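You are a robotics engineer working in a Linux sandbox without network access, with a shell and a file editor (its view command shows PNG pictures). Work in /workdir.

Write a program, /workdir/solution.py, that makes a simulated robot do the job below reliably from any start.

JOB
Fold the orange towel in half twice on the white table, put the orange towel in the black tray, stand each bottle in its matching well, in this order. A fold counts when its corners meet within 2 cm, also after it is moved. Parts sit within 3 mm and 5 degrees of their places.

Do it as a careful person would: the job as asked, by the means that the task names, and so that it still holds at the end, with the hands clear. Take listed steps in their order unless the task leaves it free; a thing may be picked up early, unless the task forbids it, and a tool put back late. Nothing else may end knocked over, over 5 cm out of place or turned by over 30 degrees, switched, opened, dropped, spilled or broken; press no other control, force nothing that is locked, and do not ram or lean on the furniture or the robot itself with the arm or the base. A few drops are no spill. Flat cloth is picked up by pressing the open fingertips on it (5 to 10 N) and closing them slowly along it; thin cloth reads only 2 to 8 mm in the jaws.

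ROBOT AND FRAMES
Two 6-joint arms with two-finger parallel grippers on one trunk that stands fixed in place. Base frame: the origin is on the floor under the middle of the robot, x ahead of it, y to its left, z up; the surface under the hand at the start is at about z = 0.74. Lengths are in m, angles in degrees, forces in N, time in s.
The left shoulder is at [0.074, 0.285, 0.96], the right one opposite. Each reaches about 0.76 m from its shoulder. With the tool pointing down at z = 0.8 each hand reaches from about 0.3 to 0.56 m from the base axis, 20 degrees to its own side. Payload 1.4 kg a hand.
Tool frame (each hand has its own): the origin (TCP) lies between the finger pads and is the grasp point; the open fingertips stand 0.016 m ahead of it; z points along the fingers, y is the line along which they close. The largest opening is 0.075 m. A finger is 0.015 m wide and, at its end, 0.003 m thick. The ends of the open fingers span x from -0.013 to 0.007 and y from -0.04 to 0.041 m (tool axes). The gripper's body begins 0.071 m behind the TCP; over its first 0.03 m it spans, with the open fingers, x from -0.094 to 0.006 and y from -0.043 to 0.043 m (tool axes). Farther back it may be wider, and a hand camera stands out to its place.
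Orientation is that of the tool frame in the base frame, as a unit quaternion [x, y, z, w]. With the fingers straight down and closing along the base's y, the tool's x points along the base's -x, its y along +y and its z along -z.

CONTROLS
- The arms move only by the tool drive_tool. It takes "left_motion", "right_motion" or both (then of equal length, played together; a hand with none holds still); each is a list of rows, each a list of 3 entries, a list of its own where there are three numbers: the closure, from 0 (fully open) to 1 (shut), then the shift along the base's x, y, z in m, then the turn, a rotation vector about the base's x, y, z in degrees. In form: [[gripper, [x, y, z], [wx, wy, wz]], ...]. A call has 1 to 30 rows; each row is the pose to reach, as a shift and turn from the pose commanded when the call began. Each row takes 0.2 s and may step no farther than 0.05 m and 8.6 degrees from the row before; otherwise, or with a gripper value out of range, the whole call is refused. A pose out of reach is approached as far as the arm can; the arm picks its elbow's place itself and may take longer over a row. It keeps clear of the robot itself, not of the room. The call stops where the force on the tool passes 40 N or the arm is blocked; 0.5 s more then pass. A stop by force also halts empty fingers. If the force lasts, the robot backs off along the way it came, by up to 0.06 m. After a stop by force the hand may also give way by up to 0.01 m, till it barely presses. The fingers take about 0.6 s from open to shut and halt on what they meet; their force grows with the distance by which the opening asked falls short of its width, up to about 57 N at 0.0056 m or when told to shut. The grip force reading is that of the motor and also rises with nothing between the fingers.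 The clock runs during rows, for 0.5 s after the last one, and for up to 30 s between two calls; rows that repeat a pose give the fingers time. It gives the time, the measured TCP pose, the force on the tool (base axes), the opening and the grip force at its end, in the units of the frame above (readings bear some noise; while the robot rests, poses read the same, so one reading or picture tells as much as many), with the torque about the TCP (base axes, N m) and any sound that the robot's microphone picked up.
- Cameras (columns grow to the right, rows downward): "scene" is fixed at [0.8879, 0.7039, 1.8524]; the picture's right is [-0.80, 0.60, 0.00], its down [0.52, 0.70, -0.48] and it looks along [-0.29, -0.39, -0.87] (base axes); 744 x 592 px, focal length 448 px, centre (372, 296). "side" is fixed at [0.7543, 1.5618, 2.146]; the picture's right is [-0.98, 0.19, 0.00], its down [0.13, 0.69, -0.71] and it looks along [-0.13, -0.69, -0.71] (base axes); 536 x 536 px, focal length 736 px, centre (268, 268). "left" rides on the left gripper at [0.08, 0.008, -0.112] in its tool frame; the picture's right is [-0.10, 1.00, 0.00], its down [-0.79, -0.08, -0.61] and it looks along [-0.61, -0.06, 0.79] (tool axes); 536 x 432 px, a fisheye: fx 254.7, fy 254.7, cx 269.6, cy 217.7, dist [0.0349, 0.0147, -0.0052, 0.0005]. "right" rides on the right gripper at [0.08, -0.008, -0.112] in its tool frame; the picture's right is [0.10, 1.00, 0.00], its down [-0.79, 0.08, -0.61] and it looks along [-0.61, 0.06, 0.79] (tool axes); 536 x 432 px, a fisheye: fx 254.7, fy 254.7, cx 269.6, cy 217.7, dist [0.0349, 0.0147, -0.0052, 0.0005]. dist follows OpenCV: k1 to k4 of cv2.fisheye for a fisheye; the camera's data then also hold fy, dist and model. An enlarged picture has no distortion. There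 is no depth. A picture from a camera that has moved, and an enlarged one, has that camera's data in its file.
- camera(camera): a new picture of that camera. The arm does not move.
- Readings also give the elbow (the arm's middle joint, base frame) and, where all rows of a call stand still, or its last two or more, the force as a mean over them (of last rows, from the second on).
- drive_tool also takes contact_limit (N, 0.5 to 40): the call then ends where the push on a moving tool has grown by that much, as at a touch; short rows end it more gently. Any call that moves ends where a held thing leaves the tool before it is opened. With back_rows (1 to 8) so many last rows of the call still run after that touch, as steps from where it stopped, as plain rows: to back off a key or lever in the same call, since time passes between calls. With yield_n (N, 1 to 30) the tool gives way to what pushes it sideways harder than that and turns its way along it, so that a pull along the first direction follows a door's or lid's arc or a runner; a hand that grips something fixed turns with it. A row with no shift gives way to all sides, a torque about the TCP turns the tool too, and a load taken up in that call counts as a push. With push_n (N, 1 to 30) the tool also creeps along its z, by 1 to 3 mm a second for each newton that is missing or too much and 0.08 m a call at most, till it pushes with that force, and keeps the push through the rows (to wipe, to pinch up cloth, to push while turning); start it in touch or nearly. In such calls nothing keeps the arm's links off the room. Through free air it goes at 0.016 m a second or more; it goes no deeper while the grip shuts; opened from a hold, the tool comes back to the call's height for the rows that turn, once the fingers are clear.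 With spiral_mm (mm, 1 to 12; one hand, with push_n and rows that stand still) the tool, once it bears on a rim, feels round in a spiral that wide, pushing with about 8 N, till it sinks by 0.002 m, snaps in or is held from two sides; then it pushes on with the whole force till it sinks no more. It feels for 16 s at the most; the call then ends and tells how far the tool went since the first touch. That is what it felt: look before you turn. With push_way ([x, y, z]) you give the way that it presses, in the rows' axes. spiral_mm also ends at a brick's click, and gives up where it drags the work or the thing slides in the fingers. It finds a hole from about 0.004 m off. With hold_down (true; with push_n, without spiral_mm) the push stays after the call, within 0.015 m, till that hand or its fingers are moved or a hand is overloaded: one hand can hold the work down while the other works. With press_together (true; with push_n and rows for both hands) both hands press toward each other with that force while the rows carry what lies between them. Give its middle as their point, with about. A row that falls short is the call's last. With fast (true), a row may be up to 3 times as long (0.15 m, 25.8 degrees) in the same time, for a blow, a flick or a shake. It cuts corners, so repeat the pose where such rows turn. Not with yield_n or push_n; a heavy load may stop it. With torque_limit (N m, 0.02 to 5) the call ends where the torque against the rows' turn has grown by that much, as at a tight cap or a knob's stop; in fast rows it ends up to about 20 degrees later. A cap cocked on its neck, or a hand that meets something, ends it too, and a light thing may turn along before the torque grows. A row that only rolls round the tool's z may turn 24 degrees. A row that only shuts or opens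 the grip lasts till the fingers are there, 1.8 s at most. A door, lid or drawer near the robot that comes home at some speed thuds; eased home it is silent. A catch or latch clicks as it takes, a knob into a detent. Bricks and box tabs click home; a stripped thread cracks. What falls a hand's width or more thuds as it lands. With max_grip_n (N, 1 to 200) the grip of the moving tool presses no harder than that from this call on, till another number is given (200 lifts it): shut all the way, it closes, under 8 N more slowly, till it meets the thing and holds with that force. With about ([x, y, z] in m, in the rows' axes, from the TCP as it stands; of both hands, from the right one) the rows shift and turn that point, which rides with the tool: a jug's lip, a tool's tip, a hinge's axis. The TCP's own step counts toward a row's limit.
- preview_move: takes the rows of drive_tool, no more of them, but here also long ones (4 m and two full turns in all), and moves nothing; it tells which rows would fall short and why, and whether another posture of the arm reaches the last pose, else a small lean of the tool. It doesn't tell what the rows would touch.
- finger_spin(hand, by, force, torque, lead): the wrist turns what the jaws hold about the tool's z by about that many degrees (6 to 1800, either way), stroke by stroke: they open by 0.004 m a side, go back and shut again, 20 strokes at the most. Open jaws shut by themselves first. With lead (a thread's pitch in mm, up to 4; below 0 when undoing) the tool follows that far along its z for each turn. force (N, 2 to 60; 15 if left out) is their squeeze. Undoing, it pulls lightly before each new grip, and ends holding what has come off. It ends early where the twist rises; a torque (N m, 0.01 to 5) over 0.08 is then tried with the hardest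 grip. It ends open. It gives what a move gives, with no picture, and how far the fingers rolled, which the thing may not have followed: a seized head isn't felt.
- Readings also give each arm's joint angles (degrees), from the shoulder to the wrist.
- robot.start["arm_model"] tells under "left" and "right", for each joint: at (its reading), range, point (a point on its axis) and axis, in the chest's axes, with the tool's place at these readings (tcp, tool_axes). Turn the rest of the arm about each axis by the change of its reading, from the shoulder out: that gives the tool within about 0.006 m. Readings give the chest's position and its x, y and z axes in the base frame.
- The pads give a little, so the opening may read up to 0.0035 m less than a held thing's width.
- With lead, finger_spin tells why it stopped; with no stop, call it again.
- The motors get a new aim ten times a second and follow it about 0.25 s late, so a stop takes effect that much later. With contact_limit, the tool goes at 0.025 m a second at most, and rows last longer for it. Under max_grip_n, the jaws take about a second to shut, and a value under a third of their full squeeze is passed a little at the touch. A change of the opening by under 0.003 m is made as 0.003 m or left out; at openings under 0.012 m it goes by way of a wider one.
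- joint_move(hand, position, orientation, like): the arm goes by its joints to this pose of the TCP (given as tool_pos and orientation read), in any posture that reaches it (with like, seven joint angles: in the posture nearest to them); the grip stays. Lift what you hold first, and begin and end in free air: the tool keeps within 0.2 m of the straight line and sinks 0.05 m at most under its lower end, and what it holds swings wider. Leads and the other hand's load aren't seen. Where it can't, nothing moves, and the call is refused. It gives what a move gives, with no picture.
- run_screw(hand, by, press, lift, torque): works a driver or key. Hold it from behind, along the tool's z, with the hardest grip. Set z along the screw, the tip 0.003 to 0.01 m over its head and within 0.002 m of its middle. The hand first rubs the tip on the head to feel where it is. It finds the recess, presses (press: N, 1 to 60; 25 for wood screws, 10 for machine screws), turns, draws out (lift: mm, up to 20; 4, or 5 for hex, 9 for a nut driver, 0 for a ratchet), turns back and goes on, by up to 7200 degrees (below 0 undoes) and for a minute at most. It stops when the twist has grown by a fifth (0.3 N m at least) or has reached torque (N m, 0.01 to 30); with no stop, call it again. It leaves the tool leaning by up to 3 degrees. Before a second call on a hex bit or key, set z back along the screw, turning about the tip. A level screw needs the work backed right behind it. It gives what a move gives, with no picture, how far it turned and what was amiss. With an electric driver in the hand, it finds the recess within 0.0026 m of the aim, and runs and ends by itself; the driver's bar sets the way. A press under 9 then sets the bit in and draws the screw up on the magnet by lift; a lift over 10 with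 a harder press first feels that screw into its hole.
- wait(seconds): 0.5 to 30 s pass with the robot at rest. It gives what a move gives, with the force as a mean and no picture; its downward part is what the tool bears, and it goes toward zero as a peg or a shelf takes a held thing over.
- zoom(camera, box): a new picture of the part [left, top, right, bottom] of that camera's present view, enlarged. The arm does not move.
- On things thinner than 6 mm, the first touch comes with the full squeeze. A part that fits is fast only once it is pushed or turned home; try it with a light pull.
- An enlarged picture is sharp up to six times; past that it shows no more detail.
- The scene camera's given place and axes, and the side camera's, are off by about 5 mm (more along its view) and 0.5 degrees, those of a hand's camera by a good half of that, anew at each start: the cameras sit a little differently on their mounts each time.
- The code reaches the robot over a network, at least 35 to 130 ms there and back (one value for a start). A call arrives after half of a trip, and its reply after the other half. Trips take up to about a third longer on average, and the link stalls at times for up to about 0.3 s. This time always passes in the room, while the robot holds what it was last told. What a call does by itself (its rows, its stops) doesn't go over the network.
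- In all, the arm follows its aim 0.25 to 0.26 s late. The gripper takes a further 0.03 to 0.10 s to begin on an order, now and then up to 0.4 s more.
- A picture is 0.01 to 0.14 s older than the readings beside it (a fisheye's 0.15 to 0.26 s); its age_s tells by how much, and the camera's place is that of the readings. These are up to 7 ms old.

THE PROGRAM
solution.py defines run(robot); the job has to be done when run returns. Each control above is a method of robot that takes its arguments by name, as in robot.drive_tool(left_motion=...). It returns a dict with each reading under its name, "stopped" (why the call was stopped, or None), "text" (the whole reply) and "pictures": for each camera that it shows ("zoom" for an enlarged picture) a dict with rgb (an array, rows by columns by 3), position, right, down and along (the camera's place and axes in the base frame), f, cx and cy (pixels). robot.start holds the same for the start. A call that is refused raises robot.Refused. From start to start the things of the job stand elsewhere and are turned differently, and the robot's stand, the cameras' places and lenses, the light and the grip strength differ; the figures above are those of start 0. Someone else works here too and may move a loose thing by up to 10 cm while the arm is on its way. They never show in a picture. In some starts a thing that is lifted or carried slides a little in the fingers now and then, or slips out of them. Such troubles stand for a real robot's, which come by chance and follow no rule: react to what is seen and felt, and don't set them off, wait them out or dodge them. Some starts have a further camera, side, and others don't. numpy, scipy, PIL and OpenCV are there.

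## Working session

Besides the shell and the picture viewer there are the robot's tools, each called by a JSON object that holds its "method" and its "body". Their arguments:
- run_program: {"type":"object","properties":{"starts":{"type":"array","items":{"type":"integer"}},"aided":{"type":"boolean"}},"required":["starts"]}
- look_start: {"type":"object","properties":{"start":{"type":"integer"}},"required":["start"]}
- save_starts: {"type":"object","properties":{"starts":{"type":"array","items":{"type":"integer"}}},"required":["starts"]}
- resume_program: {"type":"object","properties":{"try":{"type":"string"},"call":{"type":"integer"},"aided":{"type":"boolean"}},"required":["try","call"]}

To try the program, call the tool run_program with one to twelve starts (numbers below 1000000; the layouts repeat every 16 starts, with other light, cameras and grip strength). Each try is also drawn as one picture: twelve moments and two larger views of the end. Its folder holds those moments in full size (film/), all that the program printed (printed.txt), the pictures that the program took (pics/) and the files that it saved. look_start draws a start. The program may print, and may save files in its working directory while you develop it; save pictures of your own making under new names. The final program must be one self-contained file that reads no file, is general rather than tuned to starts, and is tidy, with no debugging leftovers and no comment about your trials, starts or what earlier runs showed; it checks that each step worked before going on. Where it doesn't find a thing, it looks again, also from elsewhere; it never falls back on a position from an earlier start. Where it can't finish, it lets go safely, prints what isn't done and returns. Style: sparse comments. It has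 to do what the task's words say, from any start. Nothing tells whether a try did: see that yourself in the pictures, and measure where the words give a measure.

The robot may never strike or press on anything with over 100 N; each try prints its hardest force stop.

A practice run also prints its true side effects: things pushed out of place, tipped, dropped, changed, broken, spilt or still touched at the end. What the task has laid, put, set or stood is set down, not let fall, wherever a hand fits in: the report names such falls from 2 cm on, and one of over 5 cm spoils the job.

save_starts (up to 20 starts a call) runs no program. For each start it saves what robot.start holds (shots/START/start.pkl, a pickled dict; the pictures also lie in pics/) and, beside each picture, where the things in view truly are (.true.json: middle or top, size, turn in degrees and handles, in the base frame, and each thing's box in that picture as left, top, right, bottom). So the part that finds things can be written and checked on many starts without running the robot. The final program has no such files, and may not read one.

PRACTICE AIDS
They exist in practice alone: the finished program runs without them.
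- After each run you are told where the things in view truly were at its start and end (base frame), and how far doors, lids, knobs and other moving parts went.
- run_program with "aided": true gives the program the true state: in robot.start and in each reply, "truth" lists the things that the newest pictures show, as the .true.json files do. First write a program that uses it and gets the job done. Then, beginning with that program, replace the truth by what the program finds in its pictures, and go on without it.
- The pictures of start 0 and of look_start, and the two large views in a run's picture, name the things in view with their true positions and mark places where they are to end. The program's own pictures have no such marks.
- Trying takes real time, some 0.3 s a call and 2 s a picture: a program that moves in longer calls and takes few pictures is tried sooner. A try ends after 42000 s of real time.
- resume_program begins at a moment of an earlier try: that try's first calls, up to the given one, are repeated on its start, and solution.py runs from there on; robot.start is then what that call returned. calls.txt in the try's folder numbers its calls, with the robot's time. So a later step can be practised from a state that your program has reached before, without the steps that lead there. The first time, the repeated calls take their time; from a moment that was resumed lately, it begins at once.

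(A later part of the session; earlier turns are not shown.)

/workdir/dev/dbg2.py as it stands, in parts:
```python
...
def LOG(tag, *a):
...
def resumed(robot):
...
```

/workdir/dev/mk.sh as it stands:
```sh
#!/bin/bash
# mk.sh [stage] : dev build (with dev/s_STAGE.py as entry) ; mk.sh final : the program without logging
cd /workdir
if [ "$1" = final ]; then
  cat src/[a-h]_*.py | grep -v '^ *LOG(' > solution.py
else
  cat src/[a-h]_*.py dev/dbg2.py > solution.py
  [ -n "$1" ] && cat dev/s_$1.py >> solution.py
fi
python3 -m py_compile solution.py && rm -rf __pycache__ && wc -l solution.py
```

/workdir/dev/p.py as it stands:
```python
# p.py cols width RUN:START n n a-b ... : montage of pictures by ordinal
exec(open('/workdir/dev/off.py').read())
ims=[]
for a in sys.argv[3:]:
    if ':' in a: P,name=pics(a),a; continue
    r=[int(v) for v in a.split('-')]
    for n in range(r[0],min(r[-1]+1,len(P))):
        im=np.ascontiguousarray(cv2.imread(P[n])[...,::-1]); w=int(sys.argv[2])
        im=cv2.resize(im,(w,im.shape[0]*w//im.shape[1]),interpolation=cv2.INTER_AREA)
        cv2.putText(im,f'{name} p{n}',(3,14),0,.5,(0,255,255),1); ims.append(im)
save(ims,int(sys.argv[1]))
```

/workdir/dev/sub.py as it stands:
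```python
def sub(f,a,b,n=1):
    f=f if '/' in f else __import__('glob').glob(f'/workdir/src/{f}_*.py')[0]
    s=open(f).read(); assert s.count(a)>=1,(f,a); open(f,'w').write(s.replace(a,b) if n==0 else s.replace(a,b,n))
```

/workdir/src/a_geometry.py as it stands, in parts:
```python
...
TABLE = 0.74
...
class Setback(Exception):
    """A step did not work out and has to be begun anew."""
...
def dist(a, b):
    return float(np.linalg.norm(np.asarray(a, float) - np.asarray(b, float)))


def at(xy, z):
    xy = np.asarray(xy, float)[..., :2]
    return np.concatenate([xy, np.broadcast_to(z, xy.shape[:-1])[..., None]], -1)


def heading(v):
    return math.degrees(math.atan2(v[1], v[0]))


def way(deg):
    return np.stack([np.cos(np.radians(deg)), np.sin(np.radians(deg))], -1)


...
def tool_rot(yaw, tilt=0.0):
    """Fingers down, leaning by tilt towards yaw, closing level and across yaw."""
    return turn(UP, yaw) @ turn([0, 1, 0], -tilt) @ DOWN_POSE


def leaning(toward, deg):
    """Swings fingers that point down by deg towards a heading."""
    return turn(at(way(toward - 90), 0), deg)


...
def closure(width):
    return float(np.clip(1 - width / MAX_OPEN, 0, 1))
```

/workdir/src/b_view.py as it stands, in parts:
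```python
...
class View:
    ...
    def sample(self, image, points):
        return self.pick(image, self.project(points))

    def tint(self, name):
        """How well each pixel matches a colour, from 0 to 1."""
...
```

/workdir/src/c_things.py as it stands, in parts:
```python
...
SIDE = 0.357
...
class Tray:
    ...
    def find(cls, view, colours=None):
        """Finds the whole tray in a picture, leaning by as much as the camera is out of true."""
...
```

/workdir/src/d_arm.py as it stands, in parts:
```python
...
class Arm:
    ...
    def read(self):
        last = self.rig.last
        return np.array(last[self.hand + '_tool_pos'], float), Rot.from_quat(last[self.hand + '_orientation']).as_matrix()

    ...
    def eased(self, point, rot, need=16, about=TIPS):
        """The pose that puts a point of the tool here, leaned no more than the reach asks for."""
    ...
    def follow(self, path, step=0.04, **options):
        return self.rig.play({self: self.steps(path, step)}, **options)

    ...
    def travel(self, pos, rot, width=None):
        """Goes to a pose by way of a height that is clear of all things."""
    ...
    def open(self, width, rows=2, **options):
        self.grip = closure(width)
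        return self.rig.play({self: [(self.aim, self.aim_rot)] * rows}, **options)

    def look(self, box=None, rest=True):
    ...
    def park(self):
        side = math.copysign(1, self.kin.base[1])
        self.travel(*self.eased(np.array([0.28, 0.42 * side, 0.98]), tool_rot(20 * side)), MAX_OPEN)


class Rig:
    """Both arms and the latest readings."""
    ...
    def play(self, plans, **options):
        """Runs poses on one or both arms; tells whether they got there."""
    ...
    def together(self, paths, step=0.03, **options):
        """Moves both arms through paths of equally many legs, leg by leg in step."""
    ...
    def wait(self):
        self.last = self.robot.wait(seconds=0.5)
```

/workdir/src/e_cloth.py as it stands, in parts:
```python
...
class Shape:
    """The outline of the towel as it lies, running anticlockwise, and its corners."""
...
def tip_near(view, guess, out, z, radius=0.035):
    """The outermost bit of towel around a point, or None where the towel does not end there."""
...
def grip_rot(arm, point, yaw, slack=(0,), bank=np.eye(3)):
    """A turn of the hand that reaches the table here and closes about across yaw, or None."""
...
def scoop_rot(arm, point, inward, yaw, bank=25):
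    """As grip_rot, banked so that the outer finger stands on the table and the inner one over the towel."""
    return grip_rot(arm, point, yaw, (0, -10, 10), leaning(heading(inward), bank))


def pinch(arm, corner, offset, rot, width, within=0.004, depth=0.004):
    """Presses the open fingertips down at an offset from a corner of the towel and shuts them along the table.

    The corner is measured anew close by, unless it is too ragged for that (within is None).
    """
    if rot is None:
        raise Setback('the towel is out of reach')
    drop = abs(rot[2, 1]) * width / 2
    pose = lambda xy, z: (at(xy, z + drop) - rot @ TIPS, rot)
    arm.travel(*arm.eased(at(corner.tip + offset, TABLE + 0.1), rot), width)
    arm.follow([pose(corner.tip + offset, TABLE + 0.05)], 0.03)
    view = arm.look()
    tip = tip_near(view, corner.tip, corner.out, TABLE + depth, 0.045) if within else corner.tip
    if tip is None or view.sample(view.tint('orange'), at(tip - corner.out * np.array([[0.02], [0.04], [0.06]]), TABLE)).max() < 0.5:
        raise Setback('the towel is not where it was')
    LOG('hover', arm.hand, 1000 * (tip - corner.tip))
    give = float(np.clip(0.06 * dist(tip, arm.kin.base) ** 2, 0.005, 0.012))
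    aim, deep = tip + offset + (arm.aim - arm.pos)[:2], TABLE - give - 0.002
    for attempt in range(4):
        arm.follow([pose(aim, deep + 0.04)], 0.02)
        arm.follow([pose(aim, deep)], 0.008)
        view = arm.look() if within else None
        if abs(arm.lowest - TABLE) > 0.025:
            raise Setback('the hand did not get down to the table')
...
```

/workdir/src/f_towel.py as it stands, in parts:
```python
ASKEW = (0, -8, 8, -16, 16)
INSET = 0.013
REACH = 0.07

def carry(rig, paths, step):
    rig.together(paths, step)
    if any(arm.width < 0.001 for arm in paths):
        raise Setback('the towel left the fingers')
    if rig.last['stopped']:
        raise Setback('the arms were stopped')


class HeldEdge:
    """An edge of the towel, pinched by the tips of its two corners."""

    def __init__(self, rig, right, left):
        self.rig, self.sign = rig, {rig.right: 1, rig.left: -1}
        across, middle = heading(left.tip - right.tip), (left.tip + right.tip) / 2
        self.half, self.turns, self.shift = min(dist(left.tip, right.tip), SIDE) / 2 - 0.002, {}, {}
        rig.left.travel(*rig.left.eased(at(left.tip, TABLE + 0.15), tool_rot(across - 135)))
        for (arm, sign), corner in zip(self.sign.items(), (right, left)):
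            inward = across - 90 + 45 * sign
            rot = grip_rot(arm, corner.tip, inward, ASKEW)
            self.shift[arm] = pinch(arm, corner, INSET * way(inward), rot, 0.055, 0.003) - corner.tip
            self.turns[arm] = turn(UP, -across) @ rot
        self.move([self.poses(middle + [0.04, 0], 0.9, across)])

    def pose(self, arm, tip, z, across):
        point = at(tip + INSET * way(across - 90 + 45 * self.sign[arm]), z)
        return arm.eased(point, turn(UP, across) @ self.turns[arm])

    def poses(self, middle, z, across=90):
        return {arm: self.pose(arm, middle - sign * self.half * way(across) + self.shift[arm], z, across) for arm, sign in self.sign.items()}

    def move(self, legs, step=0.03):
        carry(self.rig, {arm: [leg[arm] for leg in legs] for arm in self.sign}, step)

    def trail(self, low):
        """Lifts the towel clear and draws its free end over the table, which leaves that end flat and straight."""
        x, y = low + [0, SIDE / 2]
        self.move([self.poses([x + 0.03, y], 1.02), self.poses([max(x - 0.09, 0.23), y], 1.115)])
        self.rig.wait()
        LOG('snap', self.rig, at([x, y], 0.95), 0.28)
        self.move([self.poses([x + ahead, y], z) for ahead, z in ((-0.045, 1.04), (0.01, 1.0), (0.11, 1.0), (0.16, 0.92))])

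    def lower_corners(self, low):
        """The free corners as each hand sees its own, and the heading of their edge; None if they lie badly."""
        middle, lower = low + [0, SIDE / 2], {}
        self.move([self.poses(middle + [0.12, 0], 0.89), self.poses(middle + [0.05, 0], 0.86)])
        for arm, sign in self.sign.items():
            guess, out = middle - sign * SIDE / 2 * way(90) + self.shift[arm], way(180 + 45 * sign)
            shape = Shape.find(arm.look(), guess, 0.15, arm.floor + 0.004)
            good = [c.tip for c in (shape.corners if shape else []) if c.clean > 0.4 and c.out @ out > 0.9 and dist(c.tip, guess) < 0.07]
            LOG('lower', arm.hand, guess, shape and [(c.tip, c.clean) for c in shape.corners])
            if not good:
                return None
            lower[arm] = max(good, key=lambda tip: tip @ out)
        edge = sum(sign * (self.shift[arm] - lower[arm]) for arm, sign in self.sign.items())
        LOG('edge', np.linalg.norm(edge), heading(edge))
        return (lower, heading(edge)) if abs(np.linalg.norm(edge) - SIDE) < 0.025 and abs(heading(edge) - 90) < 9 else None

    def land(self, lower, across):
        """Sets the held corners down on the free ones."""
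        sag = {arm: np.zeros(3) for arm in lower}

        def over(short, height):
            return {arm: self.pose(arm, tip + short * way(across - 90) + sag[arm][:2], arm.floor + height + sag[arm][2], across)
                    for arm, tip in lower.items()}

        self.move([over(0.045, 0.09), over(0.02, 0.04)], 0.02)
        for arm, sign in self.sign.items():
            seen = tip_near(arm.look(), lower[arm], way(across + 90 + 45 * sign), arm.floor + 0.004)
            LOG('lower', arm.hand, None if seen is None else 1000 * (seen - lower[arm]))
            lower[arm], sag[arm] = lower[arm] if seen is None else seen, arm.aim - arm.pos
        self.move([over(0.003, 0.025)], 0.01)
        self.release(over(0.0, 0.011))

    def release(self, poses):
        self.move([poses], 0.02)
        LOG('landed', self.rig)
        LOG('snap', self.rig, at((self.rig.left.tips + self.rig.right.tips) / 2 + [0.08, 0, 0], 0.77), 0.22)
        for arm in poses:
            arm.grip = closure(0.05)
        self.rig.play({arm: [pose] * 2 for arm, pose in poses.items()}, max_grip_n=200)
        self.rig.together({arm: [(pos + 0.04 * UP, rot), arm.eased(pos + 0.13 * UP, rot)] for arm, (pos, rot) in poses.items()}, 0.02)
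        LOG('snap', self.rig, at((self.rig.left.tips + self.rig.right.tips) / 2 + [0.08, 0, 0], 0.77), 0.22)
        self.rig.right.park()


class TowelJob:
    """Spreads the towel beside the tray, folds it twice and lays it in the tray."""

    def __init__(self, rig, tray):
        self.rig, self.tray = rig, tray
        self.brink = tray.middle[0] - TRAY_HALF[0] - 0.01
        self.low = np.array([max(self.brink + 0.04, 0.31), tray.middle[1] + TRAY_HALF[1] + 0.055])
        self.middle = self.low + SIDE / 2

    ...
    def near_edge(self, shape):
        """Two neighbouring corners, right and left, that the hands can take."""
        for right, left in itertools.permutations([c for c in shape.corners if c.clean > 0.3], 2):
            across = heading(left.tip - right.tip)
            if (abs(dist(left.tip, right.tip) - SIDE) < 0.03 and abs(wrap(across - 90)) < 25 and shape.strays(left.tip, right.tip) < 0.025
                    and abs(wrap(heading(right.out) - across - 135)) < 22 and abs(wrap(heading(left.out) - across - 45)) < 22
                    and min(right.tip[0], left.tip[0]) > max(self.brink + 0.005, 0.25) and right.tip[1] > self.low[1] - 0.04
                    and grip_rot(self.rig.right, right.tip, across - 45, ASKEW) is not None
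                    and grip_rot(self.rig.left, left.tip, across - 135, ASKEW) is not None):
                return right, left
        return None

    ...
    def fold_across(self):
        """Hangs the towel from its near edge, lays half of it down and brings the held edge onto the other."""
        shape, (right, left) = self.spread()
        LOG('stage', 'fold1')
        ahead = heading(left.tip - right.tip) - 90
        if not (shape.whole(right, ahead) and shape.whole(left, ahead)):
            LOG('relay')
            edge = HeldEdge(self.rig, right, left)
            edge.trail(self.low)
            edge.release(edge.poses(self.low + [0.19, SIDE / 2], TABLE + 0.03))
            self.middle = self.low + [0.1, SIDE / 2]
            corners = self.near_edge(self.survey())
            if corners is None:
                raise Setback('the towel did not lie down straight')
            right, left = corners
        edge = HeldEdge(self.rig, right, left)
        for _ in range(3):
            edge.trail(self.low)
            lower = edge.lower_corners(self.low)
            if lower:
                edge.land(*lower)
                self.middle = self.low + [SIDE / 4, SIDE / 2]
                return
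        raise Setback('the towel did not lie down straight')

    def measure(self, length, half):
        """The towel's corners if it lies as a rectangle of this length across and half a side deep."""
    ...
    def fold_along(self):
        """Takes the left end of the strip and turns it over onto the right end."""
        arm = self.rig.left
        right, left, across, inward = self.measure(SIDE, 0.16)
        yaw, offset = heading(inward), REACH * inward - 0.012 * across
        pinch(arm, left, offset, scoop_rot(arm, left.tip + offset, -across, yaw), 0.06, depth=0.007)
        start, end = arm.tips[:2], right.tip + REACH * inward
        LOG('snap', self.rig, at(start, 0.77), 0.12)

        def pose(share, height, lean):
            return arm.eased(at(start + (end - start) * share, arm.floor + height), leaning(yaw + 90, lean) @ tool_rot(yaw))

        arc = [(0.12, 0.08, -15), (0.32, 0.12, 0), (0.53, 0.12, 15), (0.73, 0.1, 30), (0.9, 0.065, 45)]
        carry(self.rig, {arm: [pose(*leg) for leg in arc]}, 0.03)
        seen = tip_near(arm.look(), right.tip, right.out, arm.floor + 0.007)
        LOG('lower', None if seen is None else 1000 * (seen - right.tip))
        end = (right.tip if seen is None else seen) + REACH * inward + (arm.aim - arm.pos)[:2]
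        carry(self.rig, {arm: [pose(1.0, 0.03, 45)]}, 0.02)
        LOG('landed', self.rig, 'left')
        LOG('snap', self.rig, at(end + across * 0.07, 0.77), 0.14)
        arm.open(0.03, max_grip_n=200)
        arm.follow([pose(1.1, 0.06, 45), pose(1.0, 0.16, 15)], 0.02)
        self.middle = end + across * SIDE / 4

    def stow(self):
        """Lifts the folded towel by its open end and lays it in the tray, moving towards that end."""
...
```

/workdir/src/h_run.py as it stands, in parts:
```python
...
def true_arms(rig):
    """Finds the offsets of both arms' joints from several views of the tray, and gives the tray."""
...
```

View /tmp/m.png

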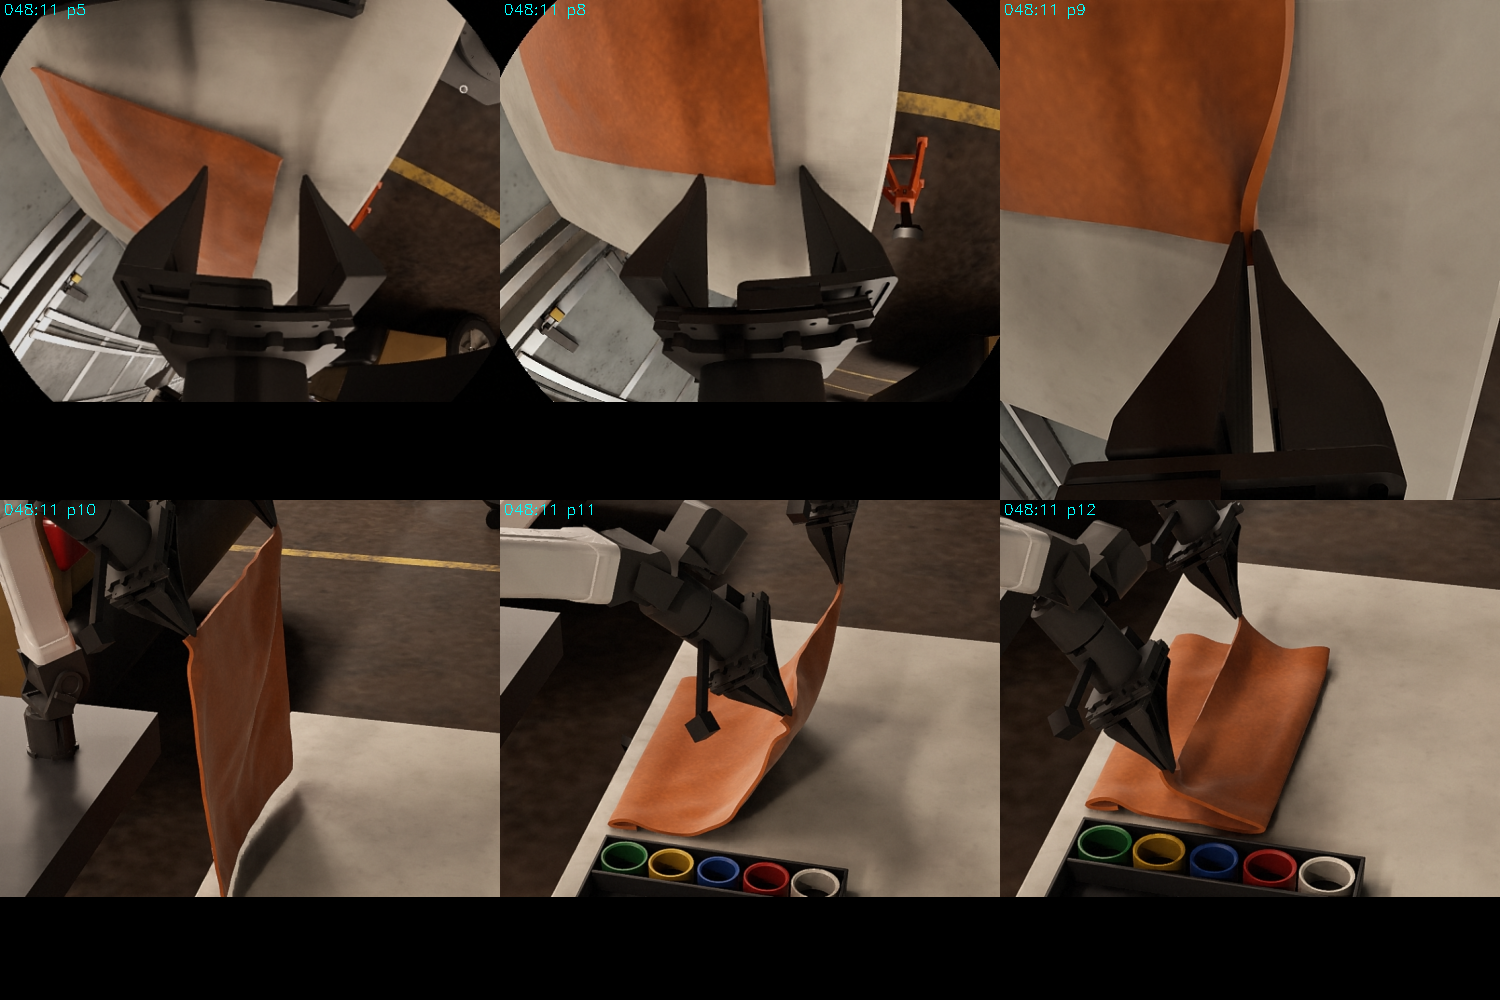

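```bash
cd /workdir && python3 dev/p.py 2 600 048:11 13-14; cat dev/lg.sh dev/last.sh; for s in 2 3 4 7 11 12; do d=runs/045_start$s; [ -d $d ] && echo $s $(grep -m1 'stage fold1' $d/log.txt); done; ls runs | grep 045
```

```text
#!/bin/bash
# lg.sh RUN FROM PATTERN [starts]
cd /workdir/runs; r=$1; f=$2; p=$3; shift 3
for d in $(if [ $# = 0 ]; then ls -d ${r}_start* | sort -V; else for s in $@; do echo ${r}_start$s; done; fi); do echo "== $d"; sed -n "/$f/,\$p" $d/log.txt | grep -E "$p|Setback|Error|Refused" | grep -v '^  ' | sed 's/\b0\.\([0-9][0-9][0-9][0-9]\)/.\1/g; s/\.0000//g' | cut -c1-${W:-150}; done
#!/bin/bash
# last.sh [pattern] : log of the newest run
d=$(ls -d /workdir/runs/[0-9]* | sort -V | tail -1); echo $d; grep -E "${1:-.}" $d/log.txt | grep -v '^    [~a-z]' | sed 's/\b0\.\([0-9][0-9][0-9][0-9]\)/.\1/g; s/\.0000//g' | cut -c1-${W:-140} | tail -n ${N:-40}
2 [202 p41] stage fold1
3 [99 p22] stage fold1
4 [118 p25] stage fold1
7 [120 p28] stage fold1
11 [195 p38] stage fold1
045_start0
045_start11
045_start2
045_start3
045_start4
045_start7
```

View /tmp/m.png

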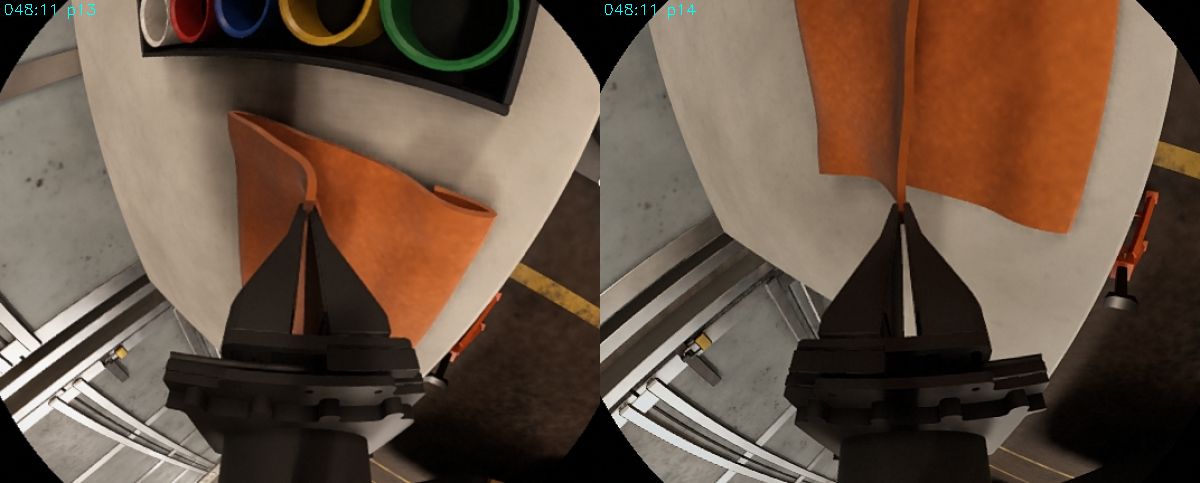

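```bash
cd /workdir && cp src/f_towel.py dev/old_f_towel_045.py && python3 - <<'EOF'
s=open('src/f_towel.py').read()
a=s.index('class HeldEdge:'); b=s.index('class TowelJob:')
new='''class HeldEdge:
    """An edge of the towel, held by its two corners with one finger of each hand under it."""

    def __init__(self, rig, right, left):
        self.rig, self.sign = rig, {rig.right: 1, rig.left: -1}
        across, middle = heading(left.tip - right.tip), (left.tip + right.tip) / 2
        rig.left.travel(*rig.left.eased(at(left.tip, TABLE + 0.15), tool_rot(across)))
        for (arm, sign), corner in zip(self.sign.items(), (right, left)):
            offset, rot = self.hold(arm, corner, across, sign)
            pinch(arm, corner, offset, rot, 0.06, 0.003)
        self.move([self.poses(middle + [0.07, 0], 0.16, 15, across, min(dist(left.tip, right.tip), SIDE))])

    @staticmethod
    def hold(arm, corner, across, sign):
        offset = BITE * way(across - 90) + sign * INSET * way(across)
        return offset, scoop_rot(arm, corner.tip + offset, way(across - 90), across)

    def pose(self, arm, tip, height, bank, across):
        point = at(tip + self.sign[arm] * INSET * way(across), arm.floor + height)
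        return arm.eased(point, leaning(across - 90, bank) @ tool_rot(across))

    def poses(self, middle, height, bank, across=90, span=SIDE):
        return {arm: self.pose(arm, middle - sign * (span / 2 - 0.001) * way(across), height, bank, across) for arm, sign in self.sign.items()}

    def move(self, legs, step=0.03):
        carry(self.rig, {arm: [leg[arm] for leg in legs] for arm in self.sign}, step)

    def lay(self, low):
        """Lifts the towel clear, brushes the table with its free edge so that this trails, and lays half of it down."""
        middle = low + [0, SIDE / 2]
        back = max(-0.07, 0.25 - low[0])
        self.move([self.poses(middle + [x, 0], z, 10) for x, z in ((0.05, 0.28), (back, 0.375))])
        self.rig.wait()
        LOG('snap', self.rig, at(middle, 0.92), 0.25)
        self.move([self.poses(middle + [x, 0], z, 10) for x, z in ((back + 0.03, 0.345), (0.06, 0.337))])
        LOG('snap', self.rig, at(middle, 0.9), 0.25)
        legs = (0.095, 0.3, 10), (0.135, 0.25, 10), (0.175, 0.18, 10), (0.1, 0.1, 25), (0.06, 0.06, 30)
        self.move([self.poses(middle + [x, 0], z, bank) for x, z, bank in legs])
        LOG('snap', self.rig, at(middle + [0.08, 0], 0.77), 0.22)

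    def lower_corners(self, low):
        """The free corners as each hand sees its own, and the heading of their edge; None if they lie badly."""
        lower = {}
        for arm, sign in self.sign.items():
            guess, out = low + [0, SIDE * (1 - sign) / 2], way(180 + 45 * sign)
            shape = Shape.find(arm.look(), guess, 0.15, arm.floor + 0.004)
            good = [c.tip for c in (shape.corners if shape else []) if c.clean > 0.4 and c.out @ out > 0.9 and dist(c.tip, guess) < 0.07]
            LOG('lower', arm.hand, guess, shape and [(c.tip, c.clean) for c in shape.corners if dist(c.tip, guess) < 0.07])
            if not good:
                return None
            lower[arm] = max(good, key=lambda tip: tip @ out)
        edge = lower[self.rig.left] - lower[self.rig.right]
        LOG('edge', np.linalg.norm(edge), heading(edge))
        return (lower, heading(edge)) if abs(np.linalg.norm(edge) - SIDE) < 0.02 and abs(heading(edge) - 90) < 9 else None

    def land(self, lower, across):
        """Sets the held corners down on the free ones, a little to the right: the second fold draws them back."""
        sag = {arm: np.zeros(3) for arm in lower}

        def over(short, height):
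            offset = short * way(across - 90) - SHEAR * way(across)
            return {arm: self.pose(arm, tip + offset + sag[arm][:2], height + sag[arm][2], 30, across) for arm, tip in lower.items()}

        self.move([over(0.035, 0.04)], 0.02)
        for arm, sign in self.sign.items():
            seen = tip_near(arm.look(), lower[arm], way(across + 90 + 45 * sign), arm.floor + 0.004)
            LOG('lower', arm.hand, None if seen is None else 1000 * (seen - lower[arm]), 1000 * (arm.aim - arm.pos))
            lower[arm], sag[arm] = lower[arm] if seen is None else seen, arm.aim - arm.pos
        self.move([over(0.018, 0.025), over(0.008, 0.014)], 0.01)
        LOG('tips', [(1000 * (arm.tips - at(tip, arm.floor))) for arm, tip in lower.items()])
        LOG('landed', self.rig)
        LOG('snap', self.rig, at(sum(lower.values()) / 2 + [0.08, 0], 0.77), 0.22)
        for arm in lower:
            arm.grip = closure(0.025)
        self.rig.play({arm: [(arm.aim, arm.aim_rot)] * 2 for arm in lower}, max_grip_n=200)
        self.rig.together({arm: [over(-0.012, 0.022)[arm], over(-0.01, 0.06)[arm], self.pose(arm, tip, 0.14, 10, across)] for arm, tip in lower.items()}, 0.02)
        LOG('snap', self.rig, at(sum(lower.values()) / 2 + [0.08, 0], 0.77), 0.22)
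        self.rig.right.park()


'''
s=s[:a]+new+s[b:]
s=s.replace('''ASKEW = (0, -8, 8, -16, 16)
INSET = 0.013
''','''BITE = 0.012
INSET = 0.014
SHEAR = 0.006
''')
s=s.replace('''and min(right.tip[0], left.tip[0]) > max(self.brink + 0.005, 0.25) and right.tip[1] > self.low[1] - 0.04
                    and grip_rot(self.rig.right, right.tip, across - 45, ASKEW) is not None
                    and grip_rot(self.rig.left, left.tip, across - 135, ASKEW) is not None):''','''and min(right.tip[0], left.tip[0]) > max(self.brink + 0.02, 0.28) and right.tip[1] > self.low[1] - 0.04
                    and HeldEdge.hold(self.rig.right, right, across, 1)[1] is not None
                    and HeldEdge.hold(self.rig.left, left, across, -1)[1] is not None):''')
a=s.index("        ahead = heading(left.tip - right.tip) - 90\n"); b=s.index("        edge = HeldEdge(self.rig, right, left)\n        for _ in range(3):")
s=s[:a]+s[b:]
s=s.replace('edge.trail(self.low)','edge.lay(self.low)')
open('src/f_towel.py','w').write(s)
EOF
cat > dev/s_f1.py <<'EOF'


def stage(robot):
    rig, tray = resumed(robot) if robot.start['time'] > 0.1 else (None, None)
    if rig is None:
        rig = Rig(robot)
        tray = true_arms(rig)
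    job = TowelJob(rig, tray)
    job.fold_across()
    LOG('stage', 'fold2')
    job.measure(SIDE, 0.16)
EOF
dev/mk.sh f1
```

```text
1768 solution.py
```

{"method": "resume_program", "body": {"try": "045_start11", "call": 195, "aided": true}}

```text
start 11: the program ran to its end; ended at 322 s after 28 calls; force stops 0; side effects: pk towel is still touched; picture: runs/049_start11/film.png
truly, at the start (base frame, m): orange towel middle [0.482, 0.33, 0.759], its own corners [[0.441, 0.406, 0.744], [0.368, 0.296, 0.743], [0.646, 0.242, 0.745], [0.479, 0.433, 0.747]], 32% lying open; white table top [0.65, 0.115, 0.74], turned -90.0 degrees; black tray top [0.47, -0.108, 0.744], turned -90.0 degrees; glaze bottle middle [0.496, -0.403, 0.795], turned -163.0 degrees; polish bottle middle [0.49, -0.294, 0.795], turned -110.0 degrees; sealant bottle middle [0.338, -0.301, 0.79], turned 148.0 degrees; compound bottle middle [0.413, -0.314, 0.79], turned 54.0 degrees; wax bottle middle [0.42, -0.432, 0.785], turned 91.0 degrees; black tray middle [0.47, -0.075, 0.755], turned -90.0 degrees
truly, at the end (base frame, m): orange towel middle [0.528, 0.33, 0.744], its own corners [[0.36, 0.514, 0.743], [0.357, 0.162, 0.77], [0.692, 0.143, 0.751], [0.719, 0.492, 0.743]], 98% lying open; white table top [0.65, 0.115, 0.74], turned -90.0 degrees; black tray top [0.47, -0.108, 0.744], turned -90.0 degrees; glaze bottle middle [0.496, -0.403, 0.795], turned -163.0 degrees; polish bottle middle [0.49, -0.294, 0.795], turned -110.0 degrees; sealant bottle middle [0.338, -0.301, 0.79], turned 148.0 degrees; compound bottle middle [0.413, -0.314, 0.79], turned 54.0 degrees; wax bottle middle [0.42, -0.432, 0.785], turned 91.0 degrees; black tray middle [0.47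, -0.075, 0.755], turned -90.0 degrees
```

```bash
cd /workdir && W=200 dev/last.sh
```

```text
/workdir/runs/049_start11
[6 p2] mount left [-4.8  0.4  0. ] .9000
[6 p2] shape .9156  (((362 521) (349 166) (692 143) (719 492)) .9700)
[6 p2] stage fold1
[11 p3] mount right [-3.9 -2.   0. ] .8667
[11 p3] hover right [2.3 8.3]
[15 p4] touch right floor .7475 miss [-2.9 -6.5] False (-1.7000 -.5000 6.8000)
[20 p5] touch right floor .7477 miss [.5706 1.0788] False (-.6000  4.5000)
[23 p5] held right .0025
[27 p6] crash Traceback (most recent call last):
  File "solution.py", line 1754, in run
  File "solution.py", line 1766, in stage
  File "solution.py", line 1086, in fold_across
  File "solution.py", line 915, in __init__
  File "solution.py", line 846, in pinch
<run_path>.Setback: the towel is not where it was
```

```bash
cd /workdir && python3 dev/p.py 3 500 049:11 2 6 7; cat dev/off.py; cat runs/049_start11/calls.txt | tail -8 | cut -c1-200
```

```text
import sys,json,glob,os,pickle,time
exec(''.join(open(f).read() for f in sorted(glob.glob('/workdir/src/[a-h]*.py'))))
np.set_printoptions(precision=4,suppress=True,linewidth=200)
def pic_of(f):
    j=json.load(open(f[:-4]+'.json')); j['rgb']=cv2.imread(f)[...,::-1]; return j
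def tool_of(pic,hand):
    s=1 if hand=='right' else -1
    r,a=unit([0.10*s,1.0,0]),unit([-0.61,0.06*s,0.79]); a=unit(a-r*(a@r)); M=np.array([r,np.cross(a,r),a]).T
    R=np.array([pic['right'],pic['down'],pic['along']]).T@M.T
    return np.array(pic['position'])-R@[.08,-.008*s,-.112],R
def load(f,hand='right',width=.075):
    p=pic_of(f); v=View(p,balance(pic_of(os.path.dirname(f)+f'/000_{hand}.png')['rgb'])); v.raw=np.ascontiguousarray(p['rgb'])
    v.tcp,v.R=tool_of(p,hand)
    if 'hide_hand' in globals(): hide_hand(v,v.tcp,v.R,width)
    return v
def draw(v,lines,im=None,col=(0,255,255),k=1):
    im=cv2.resize(v.raw,None,fx=k,fy=k,interpolation=cv2.INTER_CUBIC) if im is None else im
    for p,s in lines: cv2.polylines(im,[(((v.project(p)+.5)*k-.5)*8).astype(np.int32)],False,col,1,cv2.LINE_AA,3)
    return im
def save(ims,cols,w=None,out='/tmp/m.png'):
    w=w or ims[0].shape[1]; ims=[cv2.resize(i,(w,int(i.shape[0]*w/i.shape[1])),interpolation=cv2.INTER_AREA) for i in ims]
    h=max(i.shape[0] for i in ims); ims=[np.pad(i,((0,h-i.shape[0]),(0,0),(0,0))) for i in ims]
    ims+=[ims[0]*0]*(-len(ims)%cols)
    cv2.imwrite(out,np.vstack([np.hstack(ims[k:k+cols]) for k in range(0,len(ims),cols)])[...,::-1])
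def pics(d):
    d=d if '/' in d else glob.glob(f'/workdir/runs/{d.replace(":","_start")}')[0]
    return [None]+sorted([f for f in glob.glob(d+'/pics/*.png') if '/000_' not in f],key=lambda f:int(os.path.basename(f).split('_')[0]))
LOG=lambda *a: None
def calibrated(f,s,hand='right',width=.075):
    """A saved picture as a View in the calibrated frame."""
    v=load(f,hand,width); arms,tray=pickle.load(open(f'/workdir/dev/starts/{s}_cal.pkl','rb')); st=pickle.load(open(f'/workdir/dev/starts/{s}.pkl','rb'))
    k=Kinematics(st['arm_model'][hand],np.array([0,0,.96])); p,R=k.offset_pose(v.tcp,v.R,arms[hand][0])
    v.pos,v.rot,v.tcp,v.R=p+R@((v.pos-v.tcp)@v.R+arms[hand][1]),R@v.R.T@v.rot,p,R
    v.tray=Tray(tray['middle'],0); vars(v.tray).update(tray)
    return v
216 313.8 s camera
217 314.7 s drive_tool
218 316.9 s drive_tool
219 318.2 s drive_tool
220 319.6 s drive_tool
221 320.7 s drive_tool
222 321.8 s wait
223 322.0 s camera
```

View /tmp/m.png

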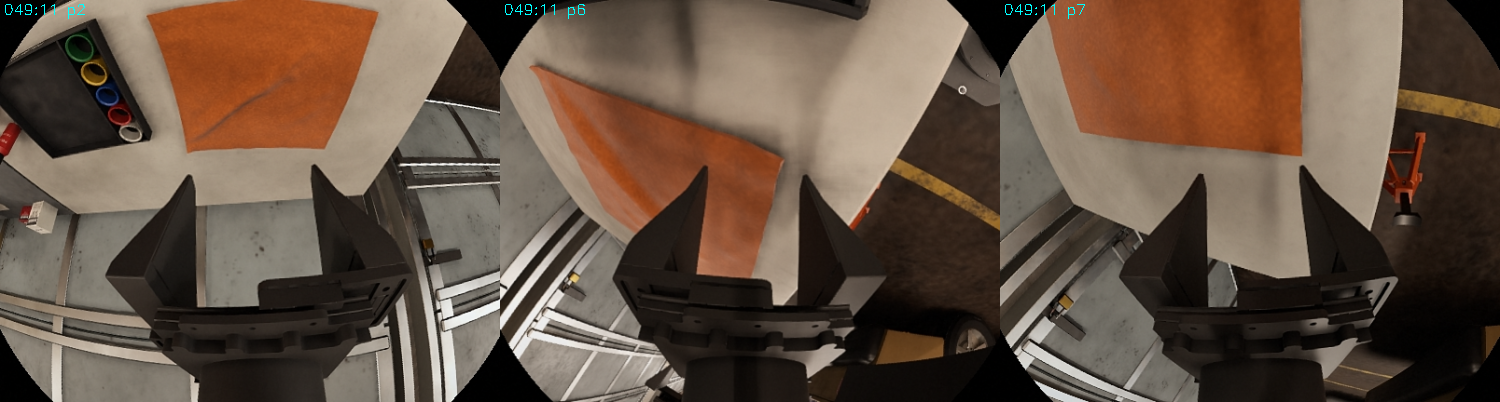

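```bash
cd /workdir && python3 - <<'EOF'
exec(open('dev/sub.py').read())
sub('e','''    arm.travel(*arm.eased(at(corner.tip + offset, TABLE + 0.1), rot), width)
    arm.follow([pose(corner.tip + offset, TABLE + 0.05)], 0.03)
    view = arm.look()
    tip = tip_near(view, corner.tip, corner.out, TABLE + depth, 0.045) if within else corner.tip
    if tip is None or view.sample(view.tint('orange'), at(tip - corner.out * np.array([[0.02], [0.04], [0.06]]), TABLE)).max() < 0.5:
        raise Setback('the towel is not where it was')
''','''    hover = corner.tip + offset - 0.015 * rot[:2, 0]
    arm.travel(*arm.eased(at(hover, TABLE + 0.1), rot), width)
    arm.follow([arm.eased(at(hover, TABLE + 0.05 + drop), rot, 12)], 0.03)
    view = arm.look()
    seen = tip_near(view, corner.tip, corner.out, TABLE + depth, 0.045) if within else None
    tip = corner.tip if seen is None else seen
    beyond, *inside = view.sample(view.tint('orange'), at(tip - corner.out * np.array([[-0.035], [0.02], [0.04], [0.06]]), TABLE))
    if max(inside) < 0.5 or within and beyond > 0.5:
        raise Setback('the towel is not where it was')
''')
EOF
dev/mk.sh f1
```

```text
1771 solution.py
```

{"method": "resume_program", "body": {"try": "045_start11", "call": 195, "aided": true}}

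```text
start 11: the program ran to its end; ended at 371 s after 71 calls; force stops 0; side effects: none; picture: runs/050_start11/film.png
truly, at the start (base frame, m): orange towel middle [0.482, 0.33, 0.759], its own corners [[0.441, 0.406, 0.744], [0.368, 0.296, 0.743], [0.646, 0.242, 0.745], [0.479, 0.433, 0.747]], 32% lying open; white table top [0.65, 0.115, 0.74], turned -90.0 degrees; black tray top [0.47, -0.108, 0.744], turned -90.0 degrees; glaze bottle middle [0.496, -0.403, 0.795], turned -163.0 degrees; polish bottle middle [0.49, -0.294, 0.795], turned -110.0 degrees; sealant bottle middle [0.338, -0.301, 0.79], turned 148.0 degrees; compound bottle middle [0.413, -0.314, 0.79], turned 54.0 degrees; wax bottle middle [0.42, -0.432, 0.785], turned 91.0 degrees; black tray middle [0.47, -0.075, 0.755], turned -90.0 degrees
truly, at the end (base frame, m): orange towel middle [0.463, 0.293, 0.746], its own corners [[0.397, 0.473, 0.75], [0.369, 0.119, 0.755], [0.361, 0.124, 0.743], [0.386, 0.481, 0.745]], 53% lying open; white table top [0.65, 0.115, 0.74], turned -90.0 degrees; black tray top [0.47, -0.108, 0.744], turned -90.0 degrees; glaze bottle middle [0.496, -0.403, 0.795], turned -163.0 degrees; polish bottle middle [0.49, -0.294, 0.795], turned -110.0 degrees; sealant bottle middle [0.338, -0.301, 0.79], turned 148.0 degrees; compound bottle middle [0.413, -0.314, 0.79], turned 54.0 degrees; wax bottle middle [0.42, -0.432, 0.785], turned 91.0 degrees
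```

```bash
cd /workdir && W=200 dev/last.sh
```

```text
/workdir/runs/050_start11
[6 p2] shape .9142  (((362 521) (349 166) (692 143) (719 492)) .9700)
[6 p2] stage fold1
[11 p3] hover right [4.3 4.3]
[15 p4] mount right [-4.2 -1.6  0. ] .8667
[15 p4] touch right floor .7474 miss [-2.6 -7.5] False (-1.2000 -.1000 7.1000)
[20 p5] touch right floor .7477 miss [-0.762   .6164] False (-.4000 1.8000 4.7000)
[23 p5] held right .0025
[27 p6] hover left [-6.7  2.7]
[31 p7] touch left floor .7423 miss [-0.1 -3.6] False (-.9000 .8000 6.2000)
[36 p8] touch left floor .7426 miss [-1.6  1.1] False (-1.8000 -.9000 4.6000)
[39 p8] held left .0028
[43 p9] snap (266 131 760) (16 4 353) (311 484 756) (-14 0 358)
[45 p10] snap (363 132 743) (42 6 334) (387 485 743) (37 -2 334)
[47 p11] snap (372 130 743) (43 10 72) (390 484 744) (37 -6 55)
[49 p12] lower right [.3713 .1346] (([.3824 .1321] 1))
[51 p13] lower left [.3713 .4916] (([.3951 .4931] 1))
[51 p13] edge .3612 87.9878
[54 p14] lower right [-.6667 -.6667] [-3.2 -4.  -3.1]
[56 p15] lower left [ .2857 -1.2857] [ 1.3  1.9 -3.7]
[57 p15] tips ([ 8.5 10.  13.9] [  8.7 -21.5  16.7])
[61 p17] landed .0160 .0120
[62 p18] snap (361 124 743) (12 2 24) (385 481 745) (16 -7 9)
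[65 p19] snap (361 124 743) (8 -5 12) (386 481 745) (11 -8 5)
[66 p19] stage fold2
[69 p20] shape .5312  (((397 473) (369 119) (361 124) (386 481)) .5300)
[69 p20] oblong (.3722 .1931) .9419 85.4617
[70 p21] snap (361 124 743) (8 -5 12) (386 481 745) (11 -8 5)
[70 p21] end 371
```

```bash
cd /workdir && python3 dev/p.py 4 420 050:11 10-12 15-22
```

```text
(no output)
```

View /tmp/m.png

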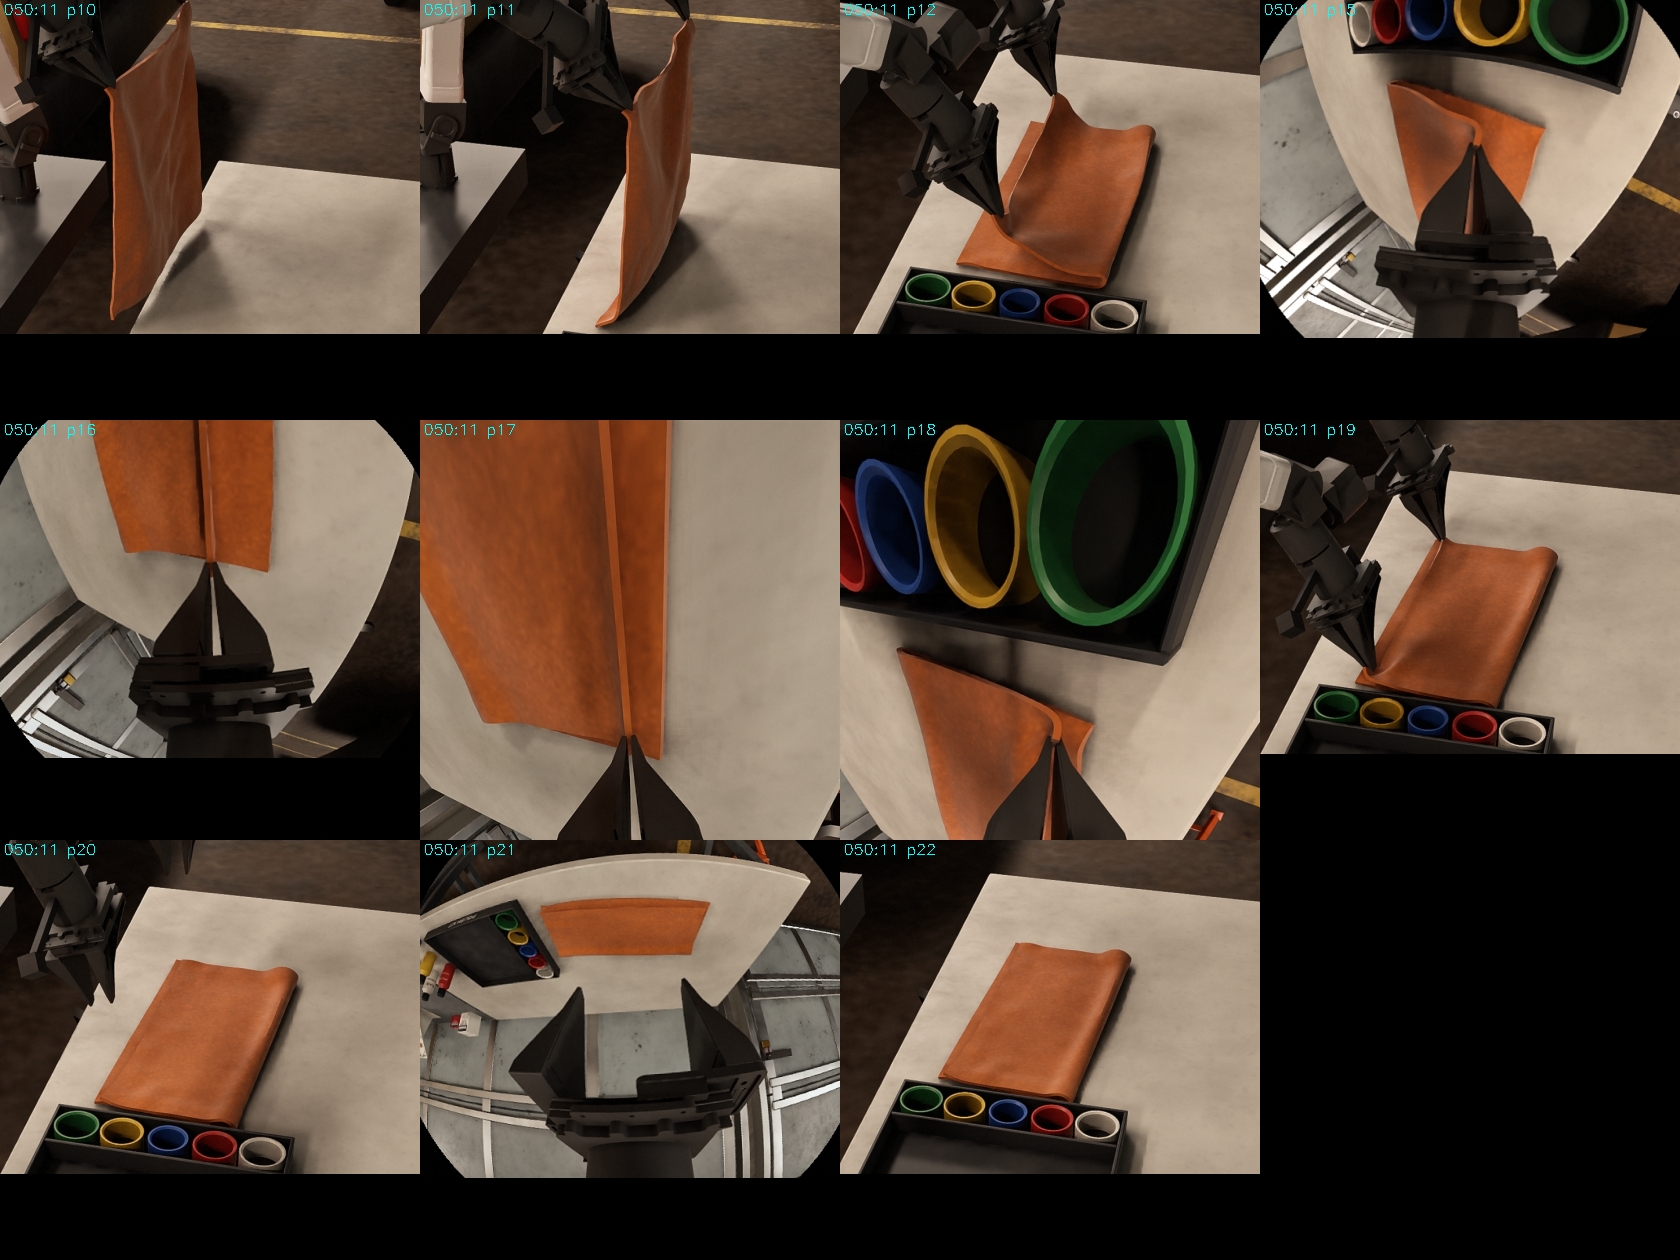

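```bash
cd /workdir && python3 - <<'EOF'
exec(open('dev/sub.py').read())
sub('f','''(0.175, 0.18, 10), (0.1, 0.1, 25), (0.06, 0.06, 30)''','''(0.175, 0.19, 10), (0.11, 0.155, 20)''')
sub('f','''        def over(short, height):
            offset = short * way(across - 90) - SHEAR * way(across)
            return {arm: self.pose(arm, tip + offset + sag[arm][:2], height + sag[arm][2], 30, across) for arm, tip in lower.items()}

        self.move([over(0.035, 0.04)], 0.02)''','''        def over(short, height):
            offset = short * way(across - 90) - SHEAR * way(across)
            return {arm: self.pose(arm, tip + offset + sag[arm][:2], height + sag[arm][2], 30, across) for arm, tip in lower.items()}

        self.move([over(0.06, 0.12), over(0.03, 0.075), over(0.02, 0.05)], 0.02)''')
sub('f','''        self.move([over(0.018, 0.025), over(0.008, 0.014)], 0.01)''','''        self.move([over(0.008, 0.03), over(0.003, 0.014)], 0.01)''')
sub('f','''[over(-0.012, 0.022)[arm], over(-0.01, 0.06)[arm]''','''[over(-0.016, 0.022)[arm], over(-0.014, 0.06)[arm]''')
sub('f','''        LOG('snap', self.rig, at(middle, 0.92), 0.25)
''','')
sub('f','''        self.move([self.poses(middle + [x, 0], z, 10) for x, z in ((back + 0.03, 0.345), (0.06, 0.337))])
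        LOG('snap', self.rig, at(middle, 0.9), 0.25)
        legs = (0.095''','''        legs = (back + 0.03, 0.345, 10), (0.06, 0.337, 10), (0.095''')
sub('f','''arc = [(0.12, 0.08, -15), (0.32, 0.12, 0), (0.53, 0.12, 15), (0.73, 0.1, 30), (0.9, 0.065, 45)]''','''arc = [(0.1, 0.08, -15), (0.3, 0.14, 0), (0.5, 0.16, 15), (0.7, 0.145, 28), (0.85, 0.105, 38), (0.93, 0.07, 45)]''')
EOF
cat > dev/s_tw.py <<'EOF'


def stage(robot):
    rig, tray = resumed(robot) if robot.start['time'] > 0.1 else (None, None)
    if rig is None:
        rig = Rig(robot)
        tray = true_arms(rig)
    job = TowelJob(rig, tray)
    job.fold_across()
    LOG('stage', 'fold2')
    job.fold_along()
    LOG('stage', 'stow')
    job.stow()
EOF
dev/mk.sh tw
```

```text
1770 solution.py
```

{"method": "resume_program", "body": {"try": "045_start11", "call": 195, "aided": true}}

```text
start 11: the program ran to its end; ended at 403 s after 97 calls; force stops 1, the hardest at 40 N; side effects: none; picture: runs/051_start11/film.png
truly, at the start (base frame, m): orange towel middle [0.482, 0.33, 0.759], its own corners [[0.441, 0.406, 0.744], [0.368, 0.296, 0.743], [0.646, 0.242, 0.745], [0.479, 0.433, 0.747]], 32% lying open; white table top [0.65, 0.115, 0.74], turned -90.0 degrees; black tray top [0.47, -0.108, 0.744], turned -90.0 degrees; glaze bottle middle [0.496, -0.403, 0.795], turned -163.0 degrees; polish bottle middle [0.49, -0.294, 0.795], turned -110.0 degrees; sealant bottle middle [0.338, -0.301, 0.79], turned 148.0 degrees; compound bottle middle [0.413, -0.314, 0.79], turned 54.0 degrees; wax bottle middle [0.42, -0.432, 0.785], turned 91.0 degrees; black tray middle [0.47, -0.075, 0.755], turned -90.0 degrees
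truly, at the end (base frame, m): orange towel middle [0.439, 0.225, 0.753], its own corners [[0.361, 0.117, 0.752], [0.347, 0.123, 0.749], [0.357, 0.134, 0.743], [0.37, 0.314, 0.768]], 29% lying open; white table top [0.65, 0.115, 0.74], turned -90.0 degrees; black tray top [0.47, -0.108, 0.744], turned -90.0 degrees; glaze bottle middle [0.496, -0.403, 0.795], turned -163.0 degrees; polish bottle middle [0.49, -0.294, 0.795], turned -110.0 degrees; sealant bottle middle [0.338, -0.301, 0.79], turned 148.0 degrees; compound bottle middle [0.413, -0.314, 0.79], turned 54.0 degrees; wax bottle middle [0.42, -0.432, 0.785], turned 91.0 degrees; black tray middle [0.47, -0.075, 0.755], turned -90.0 degrees
```

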